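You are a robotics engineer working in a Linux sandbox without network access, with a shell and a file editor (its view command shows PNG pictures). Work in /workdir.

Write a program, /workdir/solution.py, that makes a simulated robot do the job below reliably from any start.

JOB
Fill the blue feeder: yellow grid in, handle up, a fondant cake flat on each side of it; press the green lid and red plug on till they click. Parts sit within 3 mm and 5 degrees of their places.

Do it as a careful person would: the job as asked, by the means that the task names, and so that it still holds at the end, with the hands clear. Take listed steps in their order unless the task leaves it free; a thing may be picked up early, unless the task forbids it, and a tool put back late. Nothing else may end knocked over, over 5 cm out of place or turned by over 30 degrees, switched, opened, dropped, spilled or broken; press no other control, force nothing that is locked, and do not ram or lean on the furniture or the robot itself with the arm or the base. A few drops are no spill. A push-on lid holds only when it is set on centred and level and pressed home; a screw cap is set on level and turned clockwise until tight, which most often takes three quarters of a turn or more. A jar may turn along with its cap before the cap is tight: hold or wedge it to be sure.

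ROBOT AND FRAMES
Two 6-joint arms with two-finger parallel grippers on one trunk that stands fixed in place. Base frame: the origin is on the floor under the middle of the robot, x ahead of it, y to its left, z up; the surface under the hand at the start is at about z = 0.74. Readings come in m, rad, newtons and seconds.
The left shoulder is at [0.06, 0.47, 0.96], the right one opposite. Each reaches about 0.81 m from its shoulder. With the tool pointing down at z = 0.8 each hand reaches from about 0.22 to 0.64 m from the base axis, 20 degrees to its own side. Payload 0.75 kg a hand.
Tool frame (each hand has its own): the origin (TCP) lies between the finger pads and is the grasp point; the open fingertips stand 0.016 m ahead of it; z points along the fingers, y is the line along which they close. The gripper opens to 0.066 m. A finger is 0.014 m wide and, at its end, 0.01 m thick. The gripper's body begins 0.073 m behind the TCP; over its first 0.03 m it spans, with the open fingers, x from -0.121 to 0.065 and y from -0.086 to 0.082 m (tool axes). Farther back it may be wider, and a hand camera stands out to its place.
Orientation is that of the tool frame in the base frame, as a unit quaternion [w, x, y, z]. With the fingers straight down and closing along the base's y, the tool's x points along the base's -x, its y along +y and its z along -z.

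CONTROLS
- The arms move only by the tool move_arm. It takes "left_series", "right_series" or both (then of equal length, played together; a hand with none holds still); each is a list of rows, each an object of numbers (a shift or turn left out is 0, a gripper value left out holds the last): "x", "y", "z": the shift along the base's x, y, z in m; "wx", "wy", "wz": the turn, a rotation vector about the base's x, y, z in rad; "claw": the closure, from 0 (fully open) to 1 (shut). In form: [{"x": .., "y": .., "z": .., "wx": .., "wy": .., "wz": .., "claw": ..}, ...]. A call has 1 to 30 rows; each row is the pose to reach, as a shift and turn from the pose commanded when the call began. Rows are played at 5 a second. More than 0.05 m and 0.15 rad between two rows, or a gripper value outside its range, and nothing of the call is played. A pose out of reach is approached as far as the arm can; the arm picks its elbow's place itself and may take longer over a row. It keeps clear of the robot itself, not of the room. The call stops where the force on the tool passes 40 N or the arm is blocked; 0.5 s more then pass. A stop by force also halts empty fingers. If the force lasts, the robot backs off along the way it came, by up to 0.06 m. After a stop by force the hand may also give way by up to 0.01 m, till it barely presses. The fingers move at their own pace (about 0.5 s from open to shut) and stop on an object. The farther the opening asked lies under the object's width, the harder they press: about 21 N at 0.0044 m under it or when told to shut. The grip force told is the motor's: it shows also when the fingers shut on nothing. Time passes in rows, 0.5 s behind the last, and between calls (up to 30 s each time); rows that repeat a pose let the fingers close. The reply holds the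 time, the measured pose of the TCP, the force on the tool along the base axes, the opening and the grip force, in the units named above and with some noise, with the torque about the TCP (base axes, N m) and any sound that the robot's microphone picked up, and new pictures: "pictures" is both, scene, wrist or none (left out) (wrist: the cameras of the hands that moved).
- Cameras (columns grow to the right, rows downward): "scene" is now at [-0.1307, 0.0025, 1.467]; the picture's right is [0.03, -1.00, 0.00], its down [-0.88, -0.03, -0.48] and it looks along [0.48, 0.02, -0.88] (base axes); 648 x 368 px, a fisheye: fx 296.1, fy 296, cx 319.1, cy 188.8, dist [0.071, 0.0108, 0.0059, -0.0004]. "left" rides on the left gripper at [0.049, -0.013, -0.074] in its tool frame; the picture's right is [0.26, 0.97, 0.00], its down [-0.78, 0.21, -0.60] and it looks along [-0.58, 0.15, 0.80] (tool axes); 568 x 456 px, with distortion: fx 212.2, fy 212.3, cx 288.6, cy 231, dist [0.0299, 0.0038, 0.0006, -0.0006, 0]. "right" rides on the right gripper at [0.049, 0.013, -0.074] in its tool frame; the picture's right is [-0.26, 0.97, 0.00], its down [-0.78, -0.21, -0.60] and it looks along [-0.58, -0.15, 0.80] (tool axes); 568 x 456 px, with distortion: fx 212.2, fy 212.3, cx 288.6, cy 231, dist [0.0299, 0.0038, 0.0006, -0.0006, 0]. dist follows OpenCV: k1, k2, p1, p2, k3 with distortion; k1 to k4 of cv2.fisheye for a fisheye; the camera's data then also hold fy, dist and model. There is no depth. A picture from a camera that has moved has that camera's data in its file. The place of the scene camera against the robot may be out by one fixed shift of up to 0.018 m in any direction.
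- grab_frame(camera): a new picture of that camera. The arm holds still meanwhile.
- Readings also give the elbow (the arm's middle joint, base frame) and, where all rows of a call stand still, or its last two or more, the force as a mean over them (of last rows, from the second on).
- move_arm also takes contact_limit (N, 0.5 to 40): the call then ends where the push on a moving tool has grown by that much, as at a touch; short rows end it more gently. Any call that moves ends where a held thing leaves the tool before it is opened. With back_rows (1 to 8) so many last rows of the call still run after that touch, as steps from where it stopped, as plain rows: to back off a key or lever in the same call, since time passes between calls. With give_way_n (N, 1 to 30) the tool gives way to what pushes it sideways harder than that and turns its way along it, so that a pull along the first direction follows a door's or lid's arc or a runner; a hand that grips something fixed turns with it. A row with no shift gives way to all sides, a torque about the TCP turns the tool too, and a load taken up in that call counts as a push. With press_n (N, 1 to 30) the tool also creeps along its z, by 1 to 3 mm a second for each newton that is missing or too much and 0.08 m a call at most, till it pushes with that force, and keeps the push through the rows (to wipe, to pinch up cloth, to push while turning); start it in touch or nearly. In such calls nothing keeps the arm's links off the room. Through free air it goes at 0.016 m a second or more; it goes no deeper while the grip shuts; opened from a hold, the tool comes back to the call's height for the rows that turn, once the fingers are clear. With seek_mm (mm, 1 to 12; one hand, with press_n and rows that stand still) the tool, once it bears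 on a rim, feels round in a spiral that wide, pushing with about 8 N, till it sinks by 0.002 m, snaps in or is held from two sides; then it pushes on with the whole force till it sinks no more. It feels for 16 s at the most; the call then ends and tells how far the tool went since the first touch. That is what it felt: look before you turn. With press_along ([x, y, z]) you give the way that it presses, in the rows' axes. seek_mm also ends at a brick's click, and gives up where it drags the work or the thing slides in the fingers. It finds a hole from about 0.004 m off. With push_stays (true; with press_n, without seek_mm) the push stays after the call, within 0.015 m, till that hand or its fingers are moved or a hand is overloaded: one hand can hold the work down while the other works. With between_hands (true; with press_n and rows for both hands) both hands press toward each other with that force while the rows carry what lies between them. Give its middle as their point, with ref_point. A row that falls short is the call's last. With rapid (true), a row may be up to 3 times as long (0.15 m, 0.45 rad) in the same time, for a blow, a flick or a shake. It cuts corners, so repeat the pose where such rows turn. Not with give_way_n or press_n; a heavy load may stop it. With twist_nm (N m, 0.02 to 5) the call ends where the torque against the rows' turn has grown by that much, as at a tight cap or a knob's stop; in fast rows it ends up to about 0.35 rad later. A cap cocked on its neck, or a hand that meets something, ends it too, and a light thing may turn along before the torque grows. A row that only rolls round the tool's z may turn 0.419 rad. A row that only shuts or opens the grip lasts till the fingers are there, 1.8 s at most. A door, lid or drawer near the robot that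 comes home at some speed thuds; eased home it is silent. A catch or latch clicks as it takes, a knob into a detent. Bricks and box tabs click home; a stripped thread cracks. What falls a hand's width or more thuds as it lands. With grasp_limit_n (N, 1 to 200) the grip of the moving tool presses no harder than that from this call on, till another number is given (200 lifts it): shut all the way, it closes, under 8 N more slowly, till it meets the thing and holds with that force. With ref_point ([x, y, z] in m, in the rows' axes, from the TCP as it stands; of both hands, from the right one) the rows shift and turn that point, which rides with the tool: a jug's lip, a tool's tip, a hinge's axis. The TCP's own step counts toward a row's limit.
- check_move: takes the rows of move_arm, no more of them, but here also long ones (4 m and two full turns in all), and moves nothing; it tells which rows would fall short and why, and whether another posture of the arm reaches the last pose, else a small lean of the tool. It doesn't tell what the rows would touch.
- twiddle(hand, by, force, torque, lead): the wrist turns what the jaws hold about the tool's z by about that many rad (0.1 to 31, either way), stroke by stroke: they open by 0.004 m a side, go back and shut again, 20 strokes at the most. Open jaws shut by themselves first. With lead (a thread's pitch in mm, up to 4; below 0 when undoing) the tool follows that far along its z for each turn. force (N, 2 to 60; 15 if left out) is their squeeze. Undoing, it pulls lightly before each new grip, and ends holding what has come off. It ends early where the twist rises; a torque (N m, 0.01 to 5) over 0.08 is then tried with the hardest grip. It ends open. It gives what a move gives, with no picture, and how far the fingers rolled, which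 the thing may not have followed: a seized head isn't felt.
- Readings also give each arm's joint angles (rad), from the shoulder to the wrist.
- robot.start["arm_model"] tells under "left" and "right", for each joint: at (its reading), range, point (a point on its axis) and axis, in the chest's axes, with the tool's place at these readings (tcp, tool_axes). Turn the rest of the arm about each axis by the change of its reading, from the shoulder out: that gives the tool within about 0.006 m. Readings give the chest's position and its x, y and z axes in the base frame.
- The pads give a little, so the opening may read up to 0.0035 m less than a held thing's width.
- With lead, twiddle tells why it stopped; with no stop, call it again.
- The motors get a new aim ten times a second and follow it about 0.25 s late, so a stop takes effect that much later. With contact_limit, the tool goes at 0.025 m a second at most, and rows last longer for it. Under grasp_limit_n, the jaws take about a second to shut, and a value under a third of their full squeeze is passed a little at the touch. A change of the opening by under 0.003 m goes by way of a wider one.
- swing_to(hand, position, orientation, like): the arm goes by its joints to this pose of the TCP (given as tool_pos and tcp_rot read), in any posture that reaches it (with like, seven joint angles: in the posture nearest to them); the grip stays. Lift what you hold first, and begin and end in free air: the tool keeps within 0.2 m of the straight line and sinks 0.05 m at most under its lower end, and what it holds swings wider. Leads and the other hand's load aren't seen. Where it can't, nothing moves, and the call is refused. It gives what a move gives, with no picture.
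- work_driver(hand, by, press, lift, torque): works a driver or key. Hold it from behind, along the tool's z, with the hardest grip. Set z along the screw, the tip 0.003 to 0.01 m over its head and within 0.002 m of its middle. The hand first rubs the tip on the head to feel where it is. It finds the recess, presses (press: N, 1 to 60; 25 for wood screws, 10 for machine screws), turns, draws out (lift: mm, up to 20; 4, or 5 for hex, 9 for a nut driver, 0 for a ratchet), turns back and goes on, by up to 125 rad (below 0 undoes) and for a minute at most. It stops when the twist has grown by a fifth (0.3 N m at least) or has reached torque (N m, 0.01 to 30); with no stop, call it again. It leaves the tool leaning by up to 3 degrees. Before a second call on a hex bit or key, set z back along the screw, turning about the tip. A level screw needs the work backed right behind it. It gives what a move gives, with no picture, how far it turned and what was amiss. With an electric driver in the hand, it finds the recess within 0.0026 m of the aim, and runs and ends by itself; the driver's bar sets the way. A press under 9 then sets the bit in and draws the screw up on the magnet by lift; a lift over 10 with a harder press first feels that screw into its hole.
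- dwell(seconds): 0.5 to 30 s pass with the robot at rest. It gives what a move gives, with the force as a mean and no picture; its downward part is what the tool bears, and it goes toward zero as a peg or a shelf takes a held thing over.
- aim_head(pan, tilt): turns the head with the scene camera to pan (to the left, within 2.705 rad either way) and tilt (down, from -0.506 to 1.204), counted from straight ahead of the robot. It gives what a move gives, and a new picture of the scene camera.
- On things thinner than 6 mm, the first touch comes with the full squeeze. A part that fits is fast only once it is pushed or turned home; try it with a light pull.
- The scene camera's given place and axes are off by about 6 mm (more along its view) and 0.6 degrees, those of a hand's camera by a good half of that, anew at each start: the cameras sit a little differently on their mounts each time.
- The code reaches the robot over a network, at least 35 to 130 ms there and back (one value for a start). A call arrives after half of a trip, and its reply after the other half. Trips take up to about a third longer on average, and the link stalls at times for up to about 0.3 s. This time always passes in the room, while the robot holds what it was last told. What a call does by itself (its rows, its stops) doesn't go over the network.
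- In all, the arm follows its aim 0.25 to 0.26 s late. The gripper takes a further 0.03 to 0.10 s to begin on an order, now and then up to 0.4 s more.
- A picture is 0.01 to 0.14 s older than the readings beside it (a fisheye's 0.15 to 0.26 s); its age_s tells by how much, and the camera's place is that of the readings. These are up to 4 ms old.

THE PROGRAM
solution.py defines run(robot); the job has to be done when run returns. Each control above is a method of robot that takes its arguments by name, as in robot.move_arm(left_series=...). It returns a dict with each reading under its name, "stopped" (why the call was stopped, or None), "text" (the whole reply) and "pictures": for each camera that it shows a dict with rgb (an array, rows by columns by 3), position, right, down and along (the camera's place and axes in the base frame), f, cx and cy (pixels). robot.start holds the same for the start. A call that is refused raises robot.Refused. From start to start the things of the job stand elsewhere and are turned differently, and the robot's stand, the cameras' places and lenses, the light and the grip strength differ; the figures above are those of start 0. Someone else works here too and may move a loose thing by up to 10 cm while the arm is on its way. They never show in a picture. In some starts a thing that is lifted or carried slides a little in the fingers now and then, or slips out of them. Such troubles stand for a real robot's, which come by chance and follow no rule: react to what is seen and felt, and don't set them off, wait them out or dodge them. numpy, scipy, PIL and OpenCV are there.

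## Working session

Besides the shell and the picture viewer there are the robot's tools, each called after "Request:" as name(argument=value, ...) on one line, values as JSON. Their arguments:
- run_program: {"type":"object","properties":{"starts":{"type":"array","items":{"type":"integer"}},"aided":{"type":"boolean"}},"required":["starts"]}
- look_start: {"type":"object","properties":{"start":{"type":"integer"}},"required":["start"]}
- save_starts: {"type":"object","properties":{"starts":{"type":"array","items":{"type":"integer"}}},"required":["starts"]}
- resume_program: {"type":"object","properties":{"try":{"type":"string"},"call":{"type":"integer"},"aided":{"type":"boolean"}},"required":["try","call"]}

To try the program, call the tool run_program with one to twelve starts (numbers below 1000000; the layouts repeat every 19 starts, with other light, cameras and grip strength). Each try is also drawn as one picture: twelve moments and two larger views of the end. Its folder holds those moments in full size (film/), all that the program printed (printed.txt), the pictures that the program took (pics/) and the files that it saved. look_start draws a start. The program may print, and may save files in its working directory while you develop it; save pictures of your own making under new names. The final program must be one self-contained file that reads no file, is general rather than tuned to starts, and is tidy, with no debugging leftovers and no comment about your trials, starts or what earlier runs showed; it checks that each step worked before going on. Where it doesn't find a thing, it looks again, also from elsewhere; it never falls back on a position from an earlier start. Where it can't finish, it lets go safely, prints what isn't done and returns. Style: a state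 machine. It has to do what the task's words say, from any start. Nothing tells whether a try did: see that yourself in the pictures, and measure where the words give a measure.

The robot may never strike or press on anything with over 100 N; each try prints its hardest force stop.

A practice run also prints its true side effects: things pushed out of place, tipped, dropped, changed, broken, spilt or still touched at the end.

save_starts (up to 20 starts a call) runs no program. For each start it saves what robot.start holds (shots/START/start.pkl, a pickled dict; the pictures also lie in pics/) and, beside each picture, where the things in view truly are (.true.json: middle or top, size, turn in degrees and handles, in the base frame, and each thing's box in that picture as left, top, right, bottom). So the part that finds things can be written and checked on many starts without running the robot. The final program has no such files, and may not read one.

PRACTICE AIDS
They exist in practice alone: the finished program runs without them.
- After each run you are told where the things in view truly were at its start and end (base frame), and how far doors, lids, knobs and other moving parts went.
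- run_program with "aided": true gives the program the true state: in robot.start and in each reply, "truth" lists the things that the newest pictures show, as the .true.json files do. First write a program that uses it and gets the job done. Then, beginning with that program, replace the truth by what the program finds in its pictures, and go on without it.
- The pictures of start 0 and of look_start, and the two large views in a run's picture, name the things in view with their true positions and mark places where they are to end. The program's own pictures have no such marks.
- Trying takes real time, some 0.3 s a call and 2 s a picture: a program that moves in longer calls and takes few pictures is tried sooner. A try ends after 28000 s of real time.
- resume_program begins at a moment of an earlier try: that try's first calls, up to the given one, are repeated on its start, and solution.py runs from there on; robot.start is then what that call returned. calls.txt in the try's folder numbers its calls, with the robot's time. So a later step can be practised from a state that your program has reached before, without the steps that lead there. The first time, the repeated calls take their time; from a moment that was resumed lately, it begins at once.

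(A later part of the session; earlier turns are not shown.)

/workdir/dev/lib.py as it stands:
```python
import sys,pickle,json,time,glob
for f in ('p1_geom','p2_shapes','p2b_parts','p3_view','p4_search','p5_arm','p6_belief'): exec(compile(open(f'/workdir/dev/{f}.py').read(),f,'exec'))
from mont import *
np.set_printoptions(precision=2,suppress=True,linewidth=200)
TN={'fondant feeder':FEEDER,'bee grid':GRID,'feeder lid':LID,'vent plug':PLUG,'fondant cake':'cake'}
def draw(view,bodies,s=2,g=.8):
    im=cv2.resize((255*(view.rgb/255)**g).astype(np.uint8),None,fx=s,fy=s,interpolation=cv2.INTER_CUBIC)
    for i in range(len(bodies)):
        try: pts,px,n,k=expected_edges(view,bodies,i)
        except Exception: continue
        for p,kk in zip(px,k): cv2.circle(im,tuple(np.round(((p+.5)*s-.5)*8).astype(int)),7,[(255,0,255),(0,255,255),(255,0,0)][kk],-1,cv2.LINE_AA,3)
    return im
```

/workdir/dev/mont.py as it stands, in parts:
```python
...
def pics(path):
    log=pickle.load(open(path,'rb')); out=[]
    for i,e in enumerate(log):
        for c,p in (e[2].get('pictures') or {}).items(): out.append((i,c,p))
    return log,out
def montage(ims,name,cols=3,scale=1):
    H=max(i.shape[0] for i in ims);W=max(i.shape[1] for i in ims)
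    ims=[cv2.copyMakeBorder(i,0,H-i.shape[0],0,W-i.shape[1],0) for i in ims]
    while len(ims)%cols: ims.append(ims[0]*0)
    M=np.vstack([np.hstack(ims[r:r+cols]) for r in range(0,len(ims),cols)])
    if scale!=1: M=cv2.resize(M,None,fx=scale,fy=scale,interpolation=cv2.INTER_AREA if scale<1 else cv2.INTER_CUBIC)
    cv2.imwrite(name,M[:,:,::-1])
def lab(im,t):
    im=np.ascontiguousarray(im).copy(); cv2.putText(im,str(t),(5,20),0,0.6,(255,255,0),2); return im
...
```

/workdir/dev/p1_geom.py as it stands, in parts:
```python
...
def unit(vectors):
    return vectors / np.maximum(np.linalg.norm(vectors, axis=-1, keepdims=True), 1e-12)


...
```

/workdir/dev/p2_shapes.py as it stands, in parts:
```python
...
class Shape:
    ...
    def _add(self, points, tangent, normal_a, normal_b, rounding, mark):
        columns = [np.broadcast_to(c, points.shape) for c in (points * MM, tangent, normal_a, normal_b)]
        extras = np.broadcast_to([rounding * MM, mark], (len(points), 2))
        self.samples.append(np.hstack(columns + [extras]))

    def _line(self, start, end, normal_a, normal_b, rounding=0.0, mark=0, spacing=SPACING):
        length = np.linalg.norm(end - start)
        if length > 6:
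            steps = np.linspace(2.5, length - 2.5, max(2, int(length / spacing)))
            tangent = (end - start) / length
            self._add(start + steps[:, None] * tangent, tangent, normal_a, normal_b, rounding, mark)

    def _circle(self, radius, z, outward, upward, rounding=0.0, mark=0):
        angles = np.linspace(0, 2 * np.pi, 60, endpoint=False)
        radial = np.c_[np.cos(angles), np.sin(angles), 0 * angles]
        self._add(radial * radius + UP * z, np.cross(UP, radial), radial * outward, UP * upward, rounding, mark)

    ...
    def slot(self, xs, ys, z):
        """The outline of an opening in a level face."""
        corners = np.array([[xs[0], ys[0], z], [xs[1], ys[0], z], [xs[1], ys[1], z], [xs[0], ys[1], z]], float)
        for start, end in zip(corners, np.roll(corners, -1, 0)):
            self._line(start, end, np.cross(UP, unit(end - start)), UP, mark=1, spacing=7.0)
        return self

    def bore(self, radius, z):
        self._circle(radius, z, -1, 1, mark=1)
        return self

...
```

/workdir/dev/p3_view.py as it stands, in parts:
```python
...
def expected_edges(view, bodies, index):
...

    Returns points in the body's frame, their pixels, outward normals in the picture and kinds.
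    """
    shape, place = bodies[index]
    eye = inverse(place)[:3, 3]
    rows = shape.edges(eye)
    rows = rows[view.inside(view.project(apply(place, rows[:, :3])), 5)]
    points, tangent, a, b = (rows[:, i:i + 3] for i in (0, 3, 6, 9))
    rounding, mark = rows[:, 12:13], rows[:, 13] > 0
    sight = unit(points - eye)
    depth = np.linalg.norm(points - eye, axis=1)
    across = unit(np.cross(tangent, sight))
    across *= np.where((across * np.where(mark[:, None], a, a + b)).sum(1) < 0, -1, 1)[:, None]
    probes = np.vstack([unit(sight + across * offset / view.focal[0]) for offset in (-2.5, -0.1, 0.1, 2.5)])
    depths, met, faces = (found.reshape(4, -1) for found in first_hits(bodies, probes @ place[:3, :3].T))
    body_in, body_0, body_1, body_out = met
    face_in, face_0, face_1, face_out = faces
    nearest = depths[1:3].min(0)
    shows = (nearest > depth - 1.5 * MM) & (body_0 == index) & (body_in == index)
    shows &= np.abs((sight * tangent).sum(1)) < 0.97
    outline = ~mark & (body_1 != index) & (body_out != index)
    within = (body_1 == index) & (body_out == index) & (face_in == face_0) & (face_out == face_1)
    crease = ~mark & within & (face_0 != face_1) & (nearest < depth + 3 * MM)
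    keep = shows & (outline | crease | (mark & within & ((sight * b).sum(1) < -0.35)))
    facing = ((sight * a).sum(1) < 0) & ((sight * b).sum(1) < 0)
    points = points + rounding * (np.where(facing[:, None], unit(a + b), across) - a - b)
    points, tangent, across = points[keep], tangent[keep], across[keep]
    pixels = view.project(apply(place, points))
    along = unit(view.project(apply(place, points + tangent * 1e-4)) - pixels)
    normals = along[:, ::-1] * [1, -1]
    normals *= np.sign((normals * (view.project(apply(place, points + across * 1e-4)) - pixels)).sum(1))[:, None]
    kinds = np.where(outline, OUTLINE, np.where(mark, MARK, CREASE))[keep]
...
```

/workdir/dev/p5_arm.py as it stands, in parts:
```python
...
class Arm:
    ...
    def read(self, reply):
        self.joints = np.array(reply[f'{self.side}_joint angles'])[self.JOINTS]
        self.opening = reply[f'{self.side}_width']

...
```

```bash
cd /workdir; cat dev/mont.py dev/xlib.py solution.py; ls runs/* | head -50; python3 - <<'E'
import pickle
s=pickle.load(open('shots/0/start.pkl','rb'))
for k,v in s.items():
    if k!='pictures': print(k, v if k!='text' else v[:1500])
print({k:v for k,v in s['pictures']['left'].items() if k!='rgb'})
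E
```

```text
import pickle,sys,numpy as np,cv2
def pics(path):
    log=pickle.load(open(path,'rb')); out=[]
    for i,e in enumerate(log):
        for c,p in (e[2].get('pictures') or {}).items(): out.append((i,c,p))
    return log,out
def montage(ims,name,cols=3,scale=1):
    H=max(i.shape[0] for i in ims);W=max(i.shape[1] for i in ims)
    ims=[cv2.copyMakeBorder(i,0,H-i.shape[0],0,W-i.shape[1],0) for i in ims]
    while len(ims)%cols: ims.append(ims[0]*0)
    M=np.vstack([np.hstack(ims[r:r+cols]) for r in range(0,len(ims),cols)])
    if scale!=1: M=cv2.resize(M,None,fx=scale,fy=scale,interpolation=cv2.INTER_AREA if scale<1 else cv2.INTER_CUBIC)
    cv2.imwrite(name,M[:,:,::-1])
def lab(im,t):
    im=np.ascontiguousarray(im).copy(); cv2.putText(im,str(t),(5,20),0,0.6,(255,255,0),2); return im
if __name__=='__main__':
    log,P=pics(sys.argv[1]); want=[int(a) for a in sys.argv[3].split(',')]
    montage([lab(p['rgb'],f'{i}{c}') for i,c,p in P if i in want],sys.argv[2])
import pickle, numpy as np, cv2
from scipy.spatial.transform import Rotation as Rot
def qmat(q): return Rot.from_quat([q[1],q[2],q[3],q[0]]).as_matrix()
def rv(v): return Rot.from_rotvec(v).as_matrix()
DOWN=np.diag([-1.,1,-1])
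def orient(yaw,tilt):
    # yaw: heading that the camera looks along; tilt: fingers lean forward along that heading
    return rv([0,0,np.radians(yaw)])@rv([0,-np.radians(tilt),0])@DOWN
class X:
    def __init__(s,robot):
        s.r=robot; s.last=robot.start; s.log=[('start',{},robot.start,None)]
        s.cmd={h:[np.array(s.last[h+'_tool_pos']),qmat(s.last[h+'_tcp_rot'])] for h in('left','right')}
    def rec(s,name,kw,rep):
        s.last=rep if 'left_tool_pos' in rep else s.last
        s.log.append((name,kw,rep,{h:[c[0].copy(),c[1].copy()] for h,c in s.cmd.items()}))
        return rep
    def pose(s,h): return np.array(s.last[h+'_tool_pos']),qmat(s.last[h+'_tcp_rot'])
    def go(s,h,p,R=None,claw=None,step=0.03,hold=1,**kw):
        p0,R0=s.cmd[h]
        if R is None: R=R0
        d=np.array(p)-p0; w=Rot.from_matrix(R@R0.T).as_rotvec()
        n=int(max(1,np.ceil(np.linalg.norm(d)/step),np.ceil(np.linalg.norm(w)/0.12)))
        if n+hold>30:
            s.go(h,p0+d/2,rv(w/2)@R0,claw,step,0); return s.go(h,p,R,claw,step,hold,**kw)
        rows=[]
        for i in list(range(1,n+1))+[n]*hold:
            a=i/n
            row=dict(zip(['x','y','z','wx','wy','wz'],map(float,np.r_[d*a,w*a])))
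            if claw is not None: row['claw']=claw
            rows.append(row)
        rep=s.r.move_arm(**{h+'_series':rows},**kw)
        s.cmd[h]=[np.array(p,float),R]
        s.rec('move',dict(h=h,**kw),rep)
        pm,Rm=s.pose(h)
        print(len(s.log)-1,h,'cmd',np.round(p,4),'err',np.round((pm-p)*1000,1),np.round(np.degrees(Rot.from_matrix(Rm@R.T).as_rotvec()),2),'F',rep[h+'_contact_force'],'w',rep[h+'_width'],rep['stopped'])
        return rep
    def frame(s,c):
        return s.rec('frame',dict(c=c),s.r.grab_frame(camera=c))
    def save(s):
        pickle.dump(s.log,open('log.pkl','wb'))
import pickle, numpy as np, cv2
from scipy.spatial.transform import Rotation as Rot
def qmat(q): return Rot.from_quat([q[1],q[2],q[3],q[0]]).as_matrix()
def rv(v): return Rot.from_rotvec(v).as_matrix()
DOWN=np.diag([-1.,1,-1])
def orient(yaw,tilt):
    # yaw: heading that the camera looks along; tilt: fingers lean forward along that heading
    return rv([0,0,np.radians(yaw)])@rv([0,-np.radians(tilt),0])@DOWN
class X:
    def __init__(s,robot):
        s.r=robot; s.last=robot.start; s.log=[('start',{},robot.start,None)]
        s.cmd={h:[np.array(s.last[h+'_tool_pos']),qmat(s.last[h+'_tcp_rot'])] for h in('left','right')}
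    def rec(s,name,kw,rep):
        s.last=rep if 'left_tool_pos' in rep else s.last
        s.log.append((name,kw,rep,{h:[c[0].copy(),c[1].copy()] for h,c in s.cmd.items()}))
        return rep
    def pose(s,h): return np.array(s.last[h+'_tool_pos']),qmat(s.last[h+'_tcp_rot'])
    def go(s,h,p,R=None,claw=None,step=0.03,hold=1,**kw):
        p0,R0=s.cmd[h]
        if R is None: R=R0
        d=np.array(p)-p0; w=Rot.from_matrix(R@R0.T).as_rotvec()
        n=int(max(1,np.ceil(np.linalg.norm(d)/step),np.ceil(np.linalg.norm(w)/0.12)))
        if n+hold>30:
            s.go(h,p0+d/2,rv(w/2)@R0,claw,step,0); return s.go(h,p,R,claw,step,hold,**kw)
        rows=[]
        for i in list(range(1,n+1))+[n]*hold:
            a=i/n
            row=dict(zip(['x','y','z','wx','wy','wz'],map(float,np.r_[d*a,w*a])))
            if claw is not None: row['claw']=claw
            rows.append(row)
        rep=s.r.move_arm(**{h+'_series':rows},**kw)
        s.cmd[h]=[np.array(p,float),R]
        s.rec('move',dict(h=h,**kw),rep)
        pm,Rm=s.pose(h)
        print(len(s.log)-1,h,'cmd',np.round(p,4),'err',np.round((pm-p)*1000,1),np.round(np.degrees(Rot.from_matrix(Rm@R.T).as_rotvec()),2),'F',rep[h+'_contact_force'],'w',rep[h+'_width'],rep['stopped'])
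        return rep
    def frame(s,c):
        return s.rec('frame',dict(c=c),s.r.grab_frame(camera=c))
    def save(s):
        pickle.dump(s.log,open('log.pkl','wb'))
def run(robot):
    x=X(robot)
    try:
        W=dict(pictures='wrist')
        x.go('right',[0.36,-0.22,0.93],orient(30,0))
        x.go('left',[0.40,0.33,0.90],orient(0,0))
        for h in('left','right'):
            for c in (0,0.25,0.5,0.75,1):
                x.go(h,x.cmd[h][0],claw=c,hold=3,**W)
            x.go(h,x.cmd[h][0],claw=0,hold=3)
        rng=np.random.default_rng(0)
        for p0,R0 in ((np.array([0.47,0.06,0.86]),orient(-90,30)),(np.array([0.33,0.07,0.86]),orient(-90,5))):
            x.go('left',p0+[0,0,0.04],R0); x.go('left',p0,R0)
            for k in range(3): x.go('left',p0,R0,hold=3)
            for ax in range(3):
                for d in (2,4,6,9,12,9,6,3,0,-3,-6,-9,-12,-9,-6,-3,0,3,0):
                    x.go('left',p0+np.eye(3)[ax]*d*0.001*(2 if ax==2 else 1),R0)
            for k in range(30):
                x.go('left',p0+rng.normal(size=3)*[0.005,0.005,0.01],rv(rng.normal(size=3)*0.015)@R0,hold=int(rng.integers(0,3)))
        x.go('left',[0.40,0.33,0.90],orient(0,0))
        p0,R0=np.array([0.47,0.03,0.86]),orient(50,30)
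        x.go('right',p0+[0,0,0.04],R0); x.go('right',p0,R0)
        for k in range(40):
            x.go('right',p0+rng.normal(size=3)*[0.005,0.005,0.01],rv(rng.normal(size=3)*0.015)@R0,hold=int(rng.integers(0,3)))
    finally:
        x.save()
runs/002_start1:
pics

runs/003_start0:
calls.txt
film
film.png
log.pkl
pics
printed.txt
solution.py

runs/004_start0:
calls.txt
film
film.png
log.pkl
pics
printed.txt
solution.py

runs/004_start11:
calls.txt
film
film.png
log.pkl
pics
printed.txt
solution.py
stopped None
text t: 0.0
left_tool_pos: [0.3737, 0.3858, 1.0193]
left_tcp_rot: [-0.006, 0.001, 1.0, 0.002]
left_contact_force: [0.1, -0.5, 0.2]
left_moment: [-0.01, -0.04, 0.01]
left_width: 0.0661
left_grip_force: 0.1
left_joint angles: [0.262, -0.094, 0.0, 1.817, 0.0, 1.433, 0.26]
left_elbow: [0.0897, 0.4608, 1.2629]
right_tool_pos: [0.3523, 0.0028, 0.9601]
right_tcp_rot: [-0.005, -0.002, 1.0, -0.008]
right_contact_force: [1.1, 0.9, 1.1]
right_moment: [-0.03, 0.01, -0.02]
right_width: 0.0658
right_grip_force: 0.0
right_joint angles: [1.018, 0.836, 0.0, 0.592, 0.002, 1.733, 1.012]
right_elbow: [0.1966, -0.2466, 1.1154]
chest position: [-0.0, -0.0001, 0.96]
chest axes: [[1.0, -0.0002, 0.0], [0.0002, 1.0, 0.0], [0.0, 0.0, 1.0]]
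head pan, tilt: [0.033, 1.072]
t 0.0
left_tool_pos [0.3737, 0.3858, 1.0193]
left_tcp_rot [-0.006, 0.001, 1.0, 0.002]
left_contact_force [0.1, -0.5, 0.2]
left_moment [-0.01, -0.04, 0.01]
left_width 0.0661
left_grip_force 0.1
left_joint angles [0.262, -0.094, 0.0, 1.817, 0.0, 1.433, 0.26]
left_elbow [0.0897, 0.4608, 1.2629]
right_tool_pos [0.3523, 0.0028, 0.9601]
right_tcp_rot [-0.005, -0.002, 1.0, -0.008]
right_contact_force [1.1, 0.9, 1.1]
right_moment [-0.03, 0.01, -0.02]
right_width 0.0658
right_grip_force 0.0
right_joint angles [1.018, 0.836, 0.0, 0.592, 0.002, 1.733, 1.012]
right_elbow [0.1966, -0.2466, 1.1154]
chest position [-0.0, -0.0001, 0.96]
chest axes [[1.0, -0.0002, 0.0], [0.0002, 1.0, 0.0], [0.0, 0.0, 1.0]]
head pan, tilt [0.033, 1.072]
arm_model {'left': {'at': [0.2618, -0.09495, 0.0, 1.81741, 0.0007, 1.43257, 0.25918], 'range': [[-3.05433, 3.05433], [-1.81514, 1.22173], [0.0, 0.0], [0.03491, 3.10669], [-3.05433, 3.05433], [-1.8326, 2.19911], [-3.05433, 3.05433]], 'point': [[0.06, 0.47, -0.048], [0.06, 0.47, 0.0], [0.06, 0.47, 0.0], [0.0898, 0.462, 0.3043], [0.2808, 0.4109, 0.2741], [0.3763, 0.3853, 0.259], [0.3749, 0.3856, 0.1542]], 'axis': [[0.0, 0.0, -1.0], [0.2588, 0.9659, 0.0], [0.0, 0.0, 0.0], [0.2588, 0.9659, 0.0], [-0.9549, 0.2558, 0.151], [0.2587, 0.966, -0.0007], [0.0131, -0.0028, 0.9999]], 'slides': [False, False, False, False, False, False, False], 'tcp': [0.3737, 0.3858, 0.0593], 'tool_axes': [[-0.9999, 0.0016, 0.0123], [0.0017, 1.0, 0.0028], [-0.0123, 0.0028, -0.9999]]}, 'right': {'at': [1.017, 0.83619, 0.0, 0.59149, 0.00087, 1.73241, 1.01177], 'range': [[-3.05433, 3.05433], [-1.81514, 1.22173], [0.0, 0.0], [0.03491, 3.10669], [-3.05433, 3.05433], [-1.8326, 2.19911], [-3.05433, 3.05433]], 'point': [[0.06, -0.47, -0.048], [0.06, -0.47, 0.0], [0.06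, -0.47, 0.0], [0.1981, -0.2467, 0.1569], [0.3022, -0.0783, 0.1854], [0.3543, 0.0059, 0.1996], [0.3532, 0.0043, 0.0949]], 'axis': [[0.0, 0.0, 1.0], [-0.8505, 0.5259, 0.0], [0.0, 0.0, 0.0], [-0.8505, 0.5259, 0.0], [0.5206, 0.8418, 0.1425], [-0.8506, 0.5258, 0.0009], [-0.0105, -0.0154, -0.9998]], 'slides': [False, False, False, False, False, False, False], 'tcp': [0.3522, 0.0028, -0.0001], 'tool_axes': [[-0.9999, -0.0044, 0.0098], [-0.0046, 0.9999, -0.0153], [-0.0097, -0.0153, -0.9998]]}}
{'position': array([0.326 , 0.3732, 1.0927]), 'right': array([-0.2557,  0.9667,  0.0051]), 'down': array([0.783 , 0.2039, 0.5877]), 'along': array([ 0.5671,  0.1542, -0.8091]), 'f': 212.2, 'cx': 288.6, 'cy': 231.0, 'fy': 212.3, 'dist': array([ 0.0299,  0.0038,  0.0006, -0.0006,  0.    ]), 'model': 'radial', 'age_s': 0.099}
```

View /workdir/start0/pics/000_scene.png

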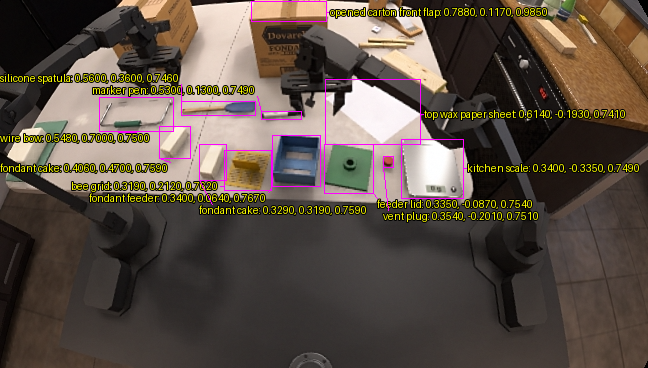

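```bash
cd /workdir; python3 - <<'E'
import sys; sys.path.insert(0,'dev')
from mont import *
log,P=pics('runs/003_start0/log.pkl')
print([(i,c) for i,c,p in P])
montage([lab(p['rgb'],f'{i}{c}') for i,c,p in P if c!='scene'][:12],'my/a.png',4,0.85)
print(log[3][2]['text'])
E
cat shots/0/pics/000_scene.true.json | head -80
```

```text
[(0, 'scene'), (0, 'right'), (0, 'left'), (2, 'left'), (3, 'left'), (4, 'left'), (5, 'left'), (6, 'left'), (7, 'left'), (8, 'left'), (9, 'left'), (10, 'left'), (11, 'left'), (12, 'left'), (13, 'right'), (14, 'right'), (15, 'right'), (16, 'right'), (17, 'right'), (18, 'right'), (19, 'right'), (20, 'right'), (21, 'right'), (22, 'left'), (23, 'right'), (24, 'left'), (25, 'right'), (26, 'left'), (27, 'right'), (28, 'left'), (29, 'right'), (30, 'scene')]
t: 6.5
left_tool_pos: [0.3195, 0.212, 0.8185]
left_tcp_rot: [0.004, 0.0, 1.0, 0.0]
left_contact_force: [1.6, -0.6, 3.5]
left_moment: [0.15, 0.2, 0.04]
left_width: 0.0661
left_grip_force: 0.0
left_joint angles: [0.785, 0.312, 0.0, 2.026, -0.007, 0.796, 0.789]
left_elbow: [0.1654, 0.3649, 1.2251]
right_tool_pos: [0.3296, -0.2513, 0.9528]
right_tcp_rot: [-0.003, 0.001, 1.0, -0.001]
right_contact_force: [4.8, 5.3, -1.0]
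right_moment: [-0.12, -0.01, 0.01]
right_width: 0.0658
right_grip_force: 0.0
right_joint angles: [0.679, 0.028, 0.0, 1.904, 0.005, 1.218, 0.679]
right_elbow: [0.1139, -0.4278, 1.259]
left joints allow a turn about the tool's z of: [3.84, -2.269]
chest position: [-0.0, -0.0001, 0.96]
chest axes: [[1.0, 0.0, 0.0], [0.0, 1.0, 0.0], [0.0, 0.0, 1.0]]
head pan, tilt: [0.033, 1.072]
{"time_s": 0.0, "things": [{"name": "fondant feeder", "centre": [0.34, 0.064, 0.767], "size": [0.116, 0.132, 0.054], "yaw": -94.0, "tilt": 0, "foot_top_z": [0.74, 0.794], "box": [272, 135, 320, 186]}, {"name": "bee grid", "centre": [0.319, 0.212, 0.762], "size": [0.108, 0.124, 0.045], "yaw": -97.0, "tilt": 0, "foot_top_z": [0.74, 0.785], "box": [224, 150, 271, 190]}, {"name": "fondant cake", "centre": [0.406, 0.47, 0.759], "size": [0.1, 0.042, 0.038], "yaw": 162.0, "tilt": 0, "foot_top_z": [0.74, 0.778], "box": [159, 126, 190, 158]}, {"name": "fondant cake", "centre": [0.329, 0.319, 0.759], "size": [0.1, 0.042, 0.038], "yaw": 171.0, "tilt": 0, "foot_top_z": [0.74, 0.778], "box": [199, 144, 226, 180]}, {"name": "feeder lid", "centre": [0.335, -0.087, 0.754], "size": [0.123, 0.139, 0.028], "yaw": -100.0, "tilt": 0, "foot_top_z": [0.74, 0.768], "box": [324, 144, 373, 193]}, {"name": "vent plug", "centre": [0.354, -0.201, 0.751], "size": [0.03, 0.03, 0.023], "yaw": 70.0, "tilt": 0, "foot_top_z": [0.74, 0.763], "box": [383, 156, 393, 167]}, {"name": "marker pen", "centre": [0.53, 0.13, 0.749], "size": [0.135, 0.02, 0.018], "yaw": -82.0, "tilt": 0, "foot_top_z": [0.74, 0.758], "box": [261, 111, 301, 119]}, {"name": "silicone spatula", "centre": [0.56, 0.36, 0.746], "size": [0.266, 0.054, 0.013], "yaw": -86.0, "tilt": 0, "foot_top_z": [0.74, 0.753], "handles": [[0.557, 0.409, 0.747]], "box": [181, 101, 255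, 115]}, {"name": "top wax paper sheet", "centre": [0.614, -0.193, 0.741], "corners": [[0.798, -0.196, 0.741], [0.617, -0.009, 0.741], [0.43, -0.19, 0.741], [0.611, -0.377, 0.741]], "top_z": 0.742, "box": [325, 79, 420, 144]}, {"name": "middle wax paper sheet", "centre": [0.613, -0.195, 0.741], "corners": [[0.797, -0.2, 0.741], [0.617, -0.011, 0.741], [0.429, -0.191, 0.741], [0.608, -0.379, 0.741]], "top_z": 0.742}, {"name": "bottom wax paper sheet", "centre": [0.612, -0.197, 0.74], "corners": [[0.796, -0.204, 0.741], [0.618, -0.013, 0.74], [0.428, -0.191, 0.74], [0.606, -0.381, 0.74]], "top_z": 0.741}, {"name": "kitchen scale", "centre": [0.34, -0.335, 0.749], "size": [0.17, 0.2, 0.018], "yaw": -90.0, "tilt": 0, "foot_top_z": [0.74, 0.758], "box": [401, 139, 463, 198]}, {"name": "wire bow", "centre": [0.548, 0.7, 0.75], "size": [0.3, 0.13, 0.022], "yaw": -90.0, "tilt": 1, "foot_top_z": [0.739, 0.762], "box": [99, 97, 173, 131]}, {"name": "opened carton front flap", "centre": [0.788, 0.117, 0.985], "moves": "turns", "axis": [0.05, -1.0, 0.0], "pivot": [0.729, 0.114, 0.984], "now": -0.0, "shut_open": [0.0, 150.0], "box": [251, 1, 326, 21]}]}
```

View /workdir/my/a.png

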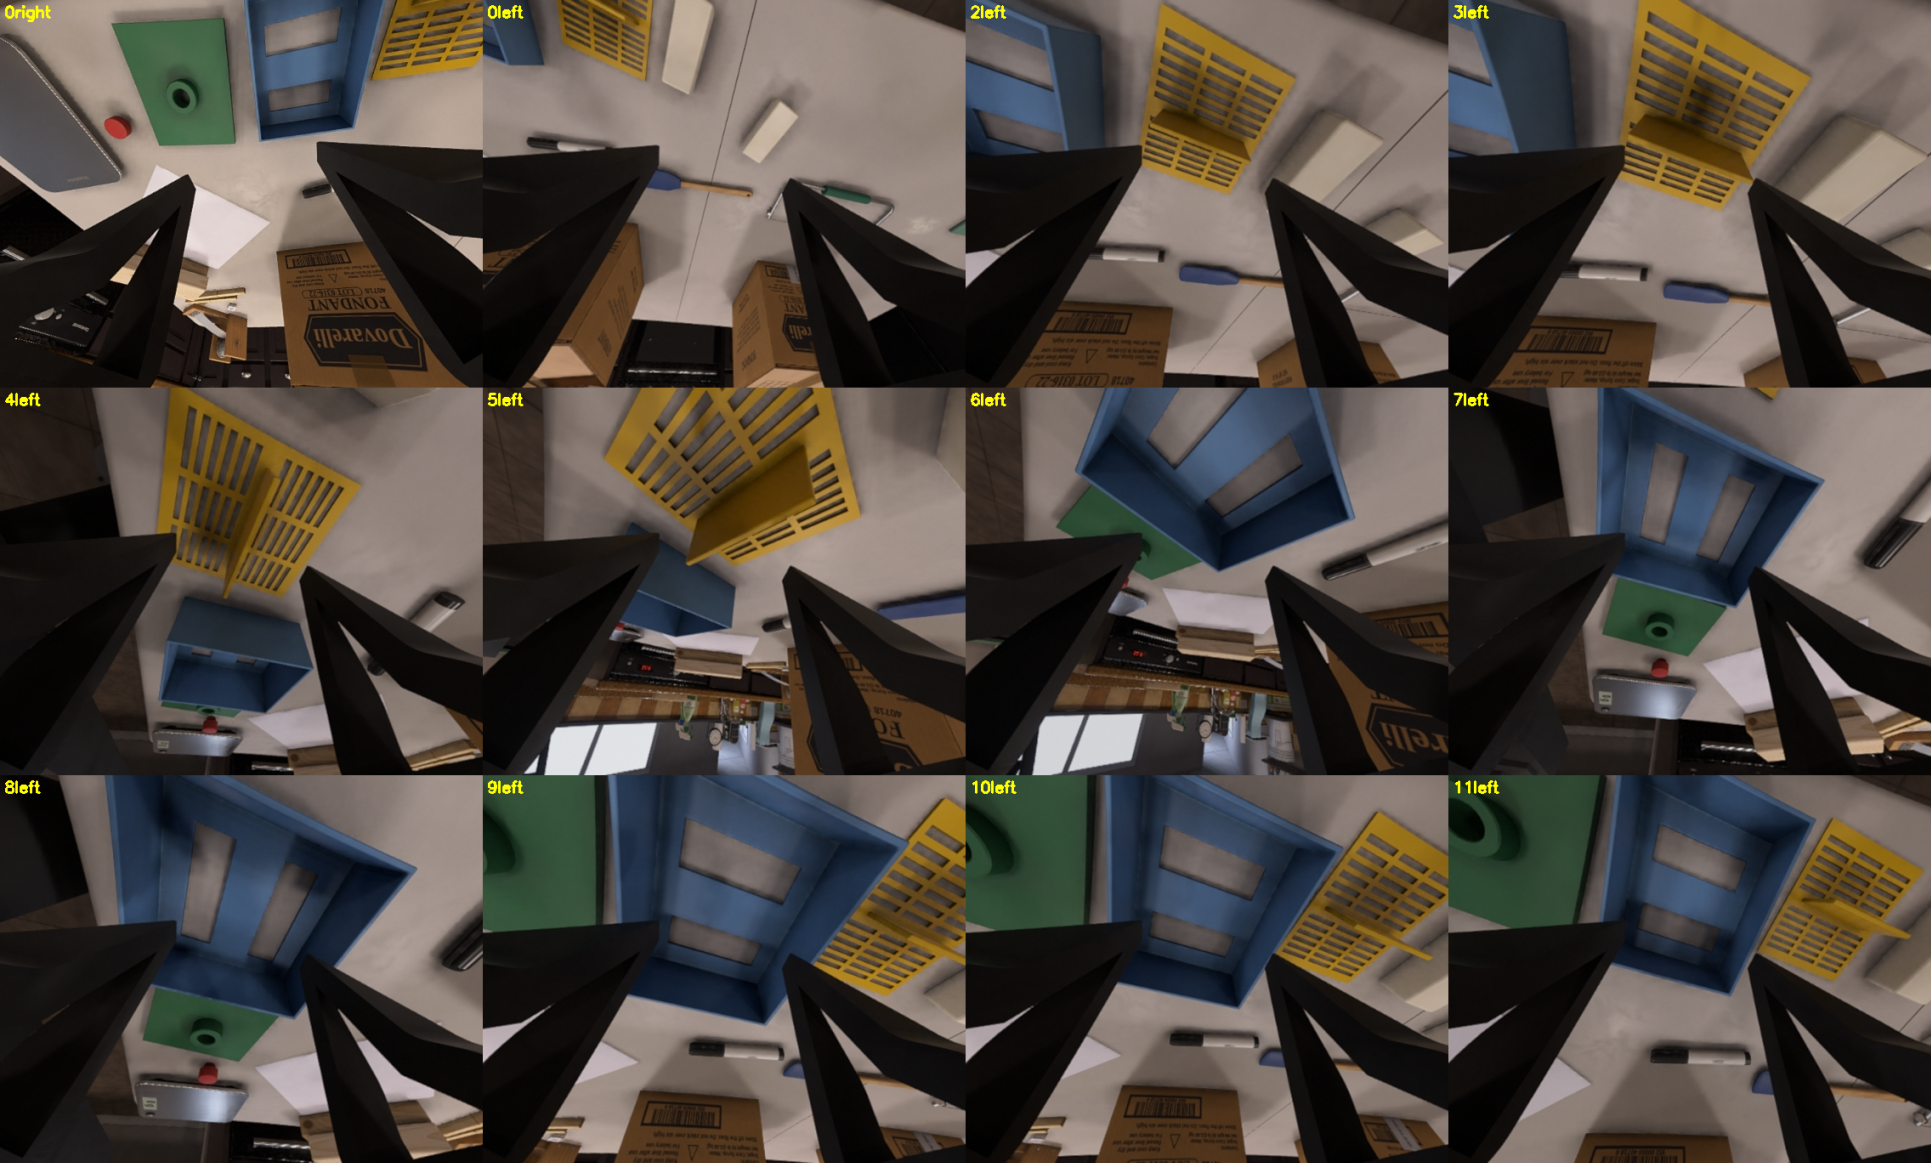

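```bash
cd /workdir; python3 - <<'E'
import re
s=open('dev/p2_shapes.py').read()
s=s.replace("extras = np.broadcast_to([rounding * MM, mark], (len(points), 2))","extras = np.broadcast_to([rounding * MM, mark * MM], (len(points), 2))")
s=s.replace('''        for start, end in zip(corners, np.roll(corners, -1, 0)):
            self._line(start, end, np.cross(UP, unit(end - start)), UP, mark=1, spacing=7.0)''','''        gap = min(np.ptp(xs), np.ptp(ys))
        for start, end in zip(corners, np.roll(corners, -1, 0)):
            self._line(start, end, np.cross(UP, unit(end - start)), UP, mark=gap, spacing=7.0)''')
s=s.replace("self._circle(radius, z, -1, 1, mark=1)","self._circle(radius, z, -1, 1, mark=radius)")
open('dev/p2_shapes.py','w').write(s)
s=open('dev/p3_view.py').read()
s=s.replace("rounding, mark = rows[:, 12:13], rows[:, 13] > 0","rounding, gap, mark = rows[:, 12:13], rows[:, 13], rows[:, 13] > 0")
s=s.replace("    keep = shows & (outline | crease | (mark & within & ((sight * b).sum(1) < -0.35)))","    resolved = gap * (across * a).sum(1) * view.focal[0] / depth > 3.5\n    keep = shows & (outline | crease | (resolved & within & ((sight * b).sum(1) < -0.35)))")
open('dev/p3_view.py','w').write(s)
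E
python3 dev/t6.py $(seq 0 18)
python3 - <<'E'
import json
for i in range(19):
    T={}
    for c in('scene','left','right'):
        for t in json.load(open(f'/workdir/shots/{i}/pics/000_{c}.true.json'))['things']:
            T[(t['name'],tuple(t['centre']))]=t
    print(i,' '.join(f"{t['name'].split()[-1][:4]}({t['centre'][0]:.2f},{t['centre'][1]:.2f},{t.get('yaw',0):.0f})" for t in T.values() if any(k in t['name'] for k in('feeder','grid','cake','plug','carton','scale'))))
E
```

```text
0: | feed 0.95 20mm -1d | lid 0.97 20mm -0d | grid 0.80 19mm -0d | firs 0.88 21mm -0d | seco 0.70 22mm -0d | plug 0.92 18mm 0d 
    l:feed 0.82/69/1 l:grid 0.94/81/2 l:firs 0.89/41/1 l:seco 0.84/135/2 r:feed 0.79/204/7 r:lid 0.95/263/5 r:grid 0.89/58/3 r:plug 0.92/77/1  7.6s
1: | feed 0.93 20mm -1d | lid 0.94 18mm -1d | grid 0.79 16mm 0d | firs 0.88 18mm -0d | seco 0.85 17mm 0d | plug 0.92 16mm 0d 
    l:feed 0.45/116/-1 l:lid 0.64/74/3 l:grid 0.97/204/9 l:firs 0.78/144/1 l:seco 0.62/92/2 r:feed 0.86/273/2 r:lid 0.95/273/4 r:grid 0.91/87/4 r:plug 0.92/73/0  6.0s
2: | feed 0.92 17mm -0d | lid 0.89 18mm 0d | grid 0.75 16mm -1d | firs 0.86 14mm 0d | second cake MISSING | plug MISSING 
    l:feed 0.69/183/5 l:lid 0.95/138/1 l:grid 0.91/154/3 l:firs 0.80/109/5 r:feed 0.86/110/1 r:lid 0.89/259/3 r:firs 0.55/79/3  6.1s
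3: | feed 0.85 11mm 1d | lid 0.94 10mm -0d | grid 0.60 9mm -0d | firs 0.90 8mm -0d | seco 0.68 8mm -1d | plug 0.93 10mm 0d 
    l:feed 0.47/143/-1 l:lid 0.81/59/5 l:grid 0.95/153/25 l:firs 0.47/105/-1 l:seco 0.78/92/9 r:feed 0.89/231/3 r:lid 0.97/192/16 r:grid 0.90/147/12 r:firs 0.86/51/6 r:plug 0.92/68/1  6.5s
4: | feed 0.95 1mm 1d | lid 0.96 2mm 1d | grid 0.88 7mm -1d | firs 0.88 8mm 0d | seco 0.85 10mm 1d | plug 0.93 3mm 0d 
    l:feed 0.30/65/-1 l:lid 0.69/106/7 l:grid 0.94/200/19 l:firs 0.89/142/7 l:seco 0.66/121/3 r:feed 0.72/159/4 r:lid 0.97/230/10 r:seco 0.61/28/1 r:plug 0.92/72/0  6.1s
5: | feed 0.92 23mm -0d | lid 0.95 21mm -1d | grid 0.79 23mm -1d | firs 0.87 27mm -0d | seco 0.86 27mm -1d | plug 0.92 22mm 0d 
    l:feed 0.35/54/-1 l:grid 0.85/64/2 l:firs 0.52/98/1 l:seco 0.64/93/1 r:feed 0.81/155/3 r:lid 0.94/268/2 r:grid 0.83/63/2 r:seco 0.73/30/0 r:plug 0.93/79/1  6.1s
6: | feed 0.91 21mm -1d | lid 0.91 20mm -0d | grid 0.74 18mm -0d | firs 0.94 20mm -1d | seco 0.72 19mm -1d | plug 0.92 19mm 0d 
    l:feed 0.91/294/4 l:lid 0.86/39/1 l:grid 0.97/185/2 l:firs 0.62/58/1 l:seco 0.86/70/1 r:feed 0.92/278/1 r:lid 0.97/267/11 r:grid 0.94/90/0 r:plug 0.92/70/0  6.0s
7: | feed 0.92 14mm -1d | lid 0.95 10mm -1d | grid 0.81 15mm -1d | firs 0.85 18mm -1d | seco 0.76 16mm 0d | plug 0.92 7mm 0d 
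    l:feed 0.72/266/4 l:lid 0.85/124/11 l:grid 0.95/188/11 l:firs 0.88/148/1 l:seco 0.84/112/3 l:plug 0.87/42/2 r:feed 0.51/168/2 r:lid 0.96/256/7 r:plug 0.92/73/3  5.7s
8: | feed 0.87 9mm -0d | lid 0.92 8mm -1d | grid 0.85 8mm -0d | firs 0.86 7mm 1d | second cake MISSING | plug 0.91 8mm 0d 
    l:feed 0.89/114/1 l:lid 0.95/103/4 l:grid 0.95/189/3 l:firs 0.84/131/1 r:feed 0.89/159/3 r:lid 0.97/235/6 r:grid 0.85/47/2 r:plug 0.93/79/1  5.9s
9: | feed 0.94 22mm 1d | lid 0.95 18mm 1d | grid 0.78 22mm 0d | firs 0.83 23mm 1d | seco 0.82 25mm 0d | plug 0.93 20mm 0d 
    l:feed 0.41/49/-1 l:lid 0.79/160/5 l:grid 0.93/153/5 l:firs 0.84/148/7 l:seco 0.76/141/1 l:plug 0.91/67/1 r:feed 0.84/110/3 r:lid 0.98/266/4 r:grid 0.76/48/1 r:plug 0.92/75/1  6.6s
10: | feed 0.89 14mm 0d | lid 0.92 11mm -0d | grid 0.86 15mm -1d | firs 0.87 16mm 0d | seco 0.81 15mm -1d | plug 0.79 11mm 0d 
    l:feed 0.82/164/4 l:lid 0.80/26/5 l:grid 0.96/118/3 l:firs 0.70/101/3 l:seco 0.75/125/2 r:feed 0.71/181/6 r:lid 0.94/213/3 r:seco 0.61/84/3 r:plug 0.92/58/1  6.4s
11: | feed 0.94 12mm -0d | lid 0.88 5mm -2d | grid 0.52 8mm 0d | firs 0.82 12mm -1d | second cake MISSING | plug 0.93 7mm 0d 
    l:feed 0.85/261/1 l:lid 0.78/32/2 l:grid 0.96/151/4 l:firs 0.86/70/3 r:feed 0.32/75/-1 r:lid 0.89/177/3 r:grid 0.94/111/5 r:plug 0.92/72/1  5.7s
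12: | feed 0.95 22mm 0d | lid 0.96 21mm 0d | grid 0.88 18mm 0d | firs 0.88 18mm 0d | seco 0.72 16mm -0d | plug 0.92 19mm 0d 
    l:feed 0.90/57/1 l:grid 0.95/156/2 l:firs 0.76/127/1 l:seco 0.92/61/1 r:feed 0.92/183/4 r:lid 0.96/164/1 r:grid 0.90/128/3 r:firs 0.80/87/0 r:plug 0.92/70/0  5.3s
13: | feed 0.84 18mm -0d | lid 0.95 16mm 0d | grid 0.75 14mm -0d | firs 0.94 14mm -1d | seco 0.68 14mm 1d | plug 0.92 16mm 0d 
    l:feed 0.87/51/1 l:firs 0.85/123/3 l:seco 0.79/129/2 r:feed 0.84/179/7 r:lid 0.96/172/4 r:grid 0.94/133/4 r:firs 0.65/52/2 r:plug 0.92/73/0  5.4s
14: | feed 0.85 21mm -0d | lid 0.93 23mm 0d | grid 0.75 23mm -2d | firs 0.67 26mm 1d | seco 0.61 27mm -0d | plug 0.92 24mm 0d 
    l:feed 0.76/170/3 l:grid 0.94/112/1 l:firs 0.79/122/1 l:seco 0.66/114/1 r:feed 0.76/201/2 r:lid 0.96/273/5 r:grid 0.91/64/7 r:plug 0.92/69/1  6.3s
15: | feed 0.97 20mm 1d | lid 0.97 18mm 0d | grid 0.89 14mm 0d | firs 0.91 13mm 1d | seco 0.63 15mm 2d | plug 0.92 19mm 0d 
    l:feed 0.24/94/-1 l:lid 0.95/175/9 l:grid 0.82/174/1 l:firs 0.60/89/1 l:seco 0.65/95/3 r:feed 0.91/298/6 r:lid 0.87/173/6 r:grid 0.90/140/8 r:plug 0.92/55/0  6.7s
16: | feed 0.94 24mm 1d | lid 0.93 23mm -0d | grid 0.82 20mm -0d | firs 0.86 22mm -1d | seco 0.59 22mm 0d | plug 0.93 24mm 0d 
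    l:feed 0.88/255/11 l:grid 0.96/154/7 l:firs 0.77/73/3 l:seco 0.60/118/0 r:feed 0.83/169/2 r:lid 0.87/253/8 r:grid 0.85/84/4 r:plug 0.89/73/2  6.1s
17: | feed 0.93 24mm 1d | lid 0.93 23mm 1d | grid 0.76 23mm 1d | firs 0.86 21mm -0d | seco 0.79 22mm -4d | plug 0.92 24mm 0d 
    l:feed 0.54/219/3 l:lid 0.98/240/1 l:grid 0.97/179/5 l:firs 0.78/137/4 l:seco 0.33/58/-1 r:feed 0.55/162/3 r:lid 0.97/225/3 r:grid 0.90/114/18 r:plug 0.92/76/1  6.5s
18: | feed 0.93 5mm 0d | lid 0.93 5mm -0d | grid MISSING | firs 0.91 9mm -0d | seco 0.85 8mm 1d | plug 0.92 4mm 0d 
    l:feed 0.53/189/1 l:firs 0.82/134/1 l:seco 0.92/60/1 r:feed 0.81/128/1 r:lid 0.88/253/2 r:seco 0.71/51/4 r:plug 0.92/71/1  6.2s
0 feed(0.34,0.06,-94) grid(0.32,0.21,-97) cake(0.41,0.47,162) cake(0.33,0.32,171) lid(0.34,-0.09,-100) plug(0.35,-0.20,70) scal(0.34,-0.34,-90) flap(0.79,0.12,0)
1 feed(0.48,0.06,-95) grid(0.45,0.25,-108) cake(0.39,0.40,-61) cake(0.54,0.42,89) lid(0.48,-0.09,-88) plug(0.39,-0.20,-49) scal(0.44,-0.34,-90) butt(0.36,-0.39,0)
2 feed(0.50,-0.00,-91) grid(0.57,0.16,-96) cake(0.41,0.28,-93) cake(0.62,0.40,-77) lid(0.48,-0.14,-91) plug(0.61,-0.12,53)
3 feed(0.38,-0.11,-90) grid(0.43,0.07,0) cake(0.39,0.17,2) cake(0.40,0.31,-171) lid(0.38,-0.25,-93) plug(0.46,-0.36,-169) scal(0.39,-0.48,-90) butt(0.31,-0.54,0)
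4 feed(0.42,0.01,-93) grid(0.52,0.15,-90) cake(0.42,0.36,105) cake(0.56,0.28,105) lid(0.46,-0.13,-90) plug(0.43,-0.23,-2)
5 feed(0.48,0.01,-98) grid(0.49,0.15,-90) cake(0.56,0.33,92) cake(0.46,0.39,77) lid(0.45,-0.15,-92) plug(0.59,-0.13,100)
6 feed(0.39,0.10,-104) grid(0.38,0.27,-90) cake(0.41,0.38,-171) cake(0.52,0.24,-88) lid(0.43,-0.05,-88) plug(0.33,-0.16,-42) scal(0.39,-0.28,-90) butt(0.31,-0.34,0)
7 feed(0.44,0.09,-94) grid(0.52,0.27,-99) cake(0.37,0.36,3) cake(0.52,0.39,10) lid(0.43,-0.05,-92) plug(0.41,-0.16,69) scal(0.44,-0.28,-90) butt(0.36,-0.34,0)
8 feed(0.52,0.05,-95) grid(0.49,0.23,-89) cake(0.62,0.27,81) cake(0.54,0.39,-176) lid(0.50,-0.11,-88) plug(0.61,-0.11,104)
9 feed(0.48,0.05,-85) grid(0.49,0.20,-88) cake(0.40,0.35,6) cake(0.53,0.35,-3) lid(0.41,-0.10,-89) plug(0.54,-0.13,-158) scal(0.44,-0.34,-90) butt(0.36,-0.39,0)
10 feed(0.29,0.07,-91) grid(0.30,0.24,-109) cake(0.42,0.18,84) cake(0.28,0.35,-2) lid(0.30,-0.08,-88) plug(0.22,-0.18,-79) scal(0.29,-0.34,-90) flap(0.74,0.12,0) butt(0.21,-0.39,0) flap(0.77,0.18,0)
11 feed(0.43,0.06,-87) grid(0.39,0.21,-96) cake(0.35,0.40,88) cake(0.49,0.33,175) lid(0.39,-0.09,-88) plug(0.44,-0.19,-10) scal(0.39,-0.34,-90) butt(0.31,-0.39,0)
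12 feed(0.32,0.06,-89) grid(0.42,0.20,-98) cake(0.35,0.40,102) cake(0.47,0.34,99) lid(0.33,-0.10,-85) plug(0.28,-0.20,-88) scal(0.34,-0.34,-90)
13 feed(0.37,0.04,-88) grid(0.34,0.22,-165) cake(0.45,0.46,151) cake(0.48,0.24,43) lid(0.38,-0.10,-92) plug(0.33,-0.21,-53) scal(0.39,-0.34,-90) butt(0.31,-0.39,0) flap(0.87,0.18,0)
14 feed(0.43,0.05,-95) grid(0.47,0.21,96) cake(0.41,0.38,142) cake(0.55,0.38,124) lid(0.46,-0.10,-92) plug(0.37,-0.21,-159) scal(0.44,-0.34,-90) butt(0.36,-0.39,0)
15 feed(0.38,-0.10,-101) grid(0.44,0.06,-99) cake(0.31,0.18,-70) cake(0.49,0.19,-43) lid(0.36,-0.25,-87) plug(0.37,-0.35,56) scal(0.39,-0.48,-90) butt(0.31,-0.54,0)
16 feed(0.47,0.07,-72) grid(0.42,0.22,-90) cake(0.41,0.39,-153) cake(0.53,0.34,-105) lid(0.46,-0.10,-86) plug(0.49,-0.20,-117) scal(0.44,-0.34,-90) butt(0.36,-0.39,0)
17 feed(0.38,-0.04,-85) grid(0.38,0.12,30) cake(0.35,0.32,17) cake(0.48,0.28,124) lid(0.38,-0.23,-105) plug(0.53,-0.09,105) scal(0.39,-0.43,-90) butt(0.31,-0.49,0)
18 feed(0.53,0.04,-91) grid(0.54,0.23,178) cake(0.41,0.27,-109) cake(0.55,0.36,85) lid(0.48,-0.10,-92) plug(0.47,-0.21,14)
```

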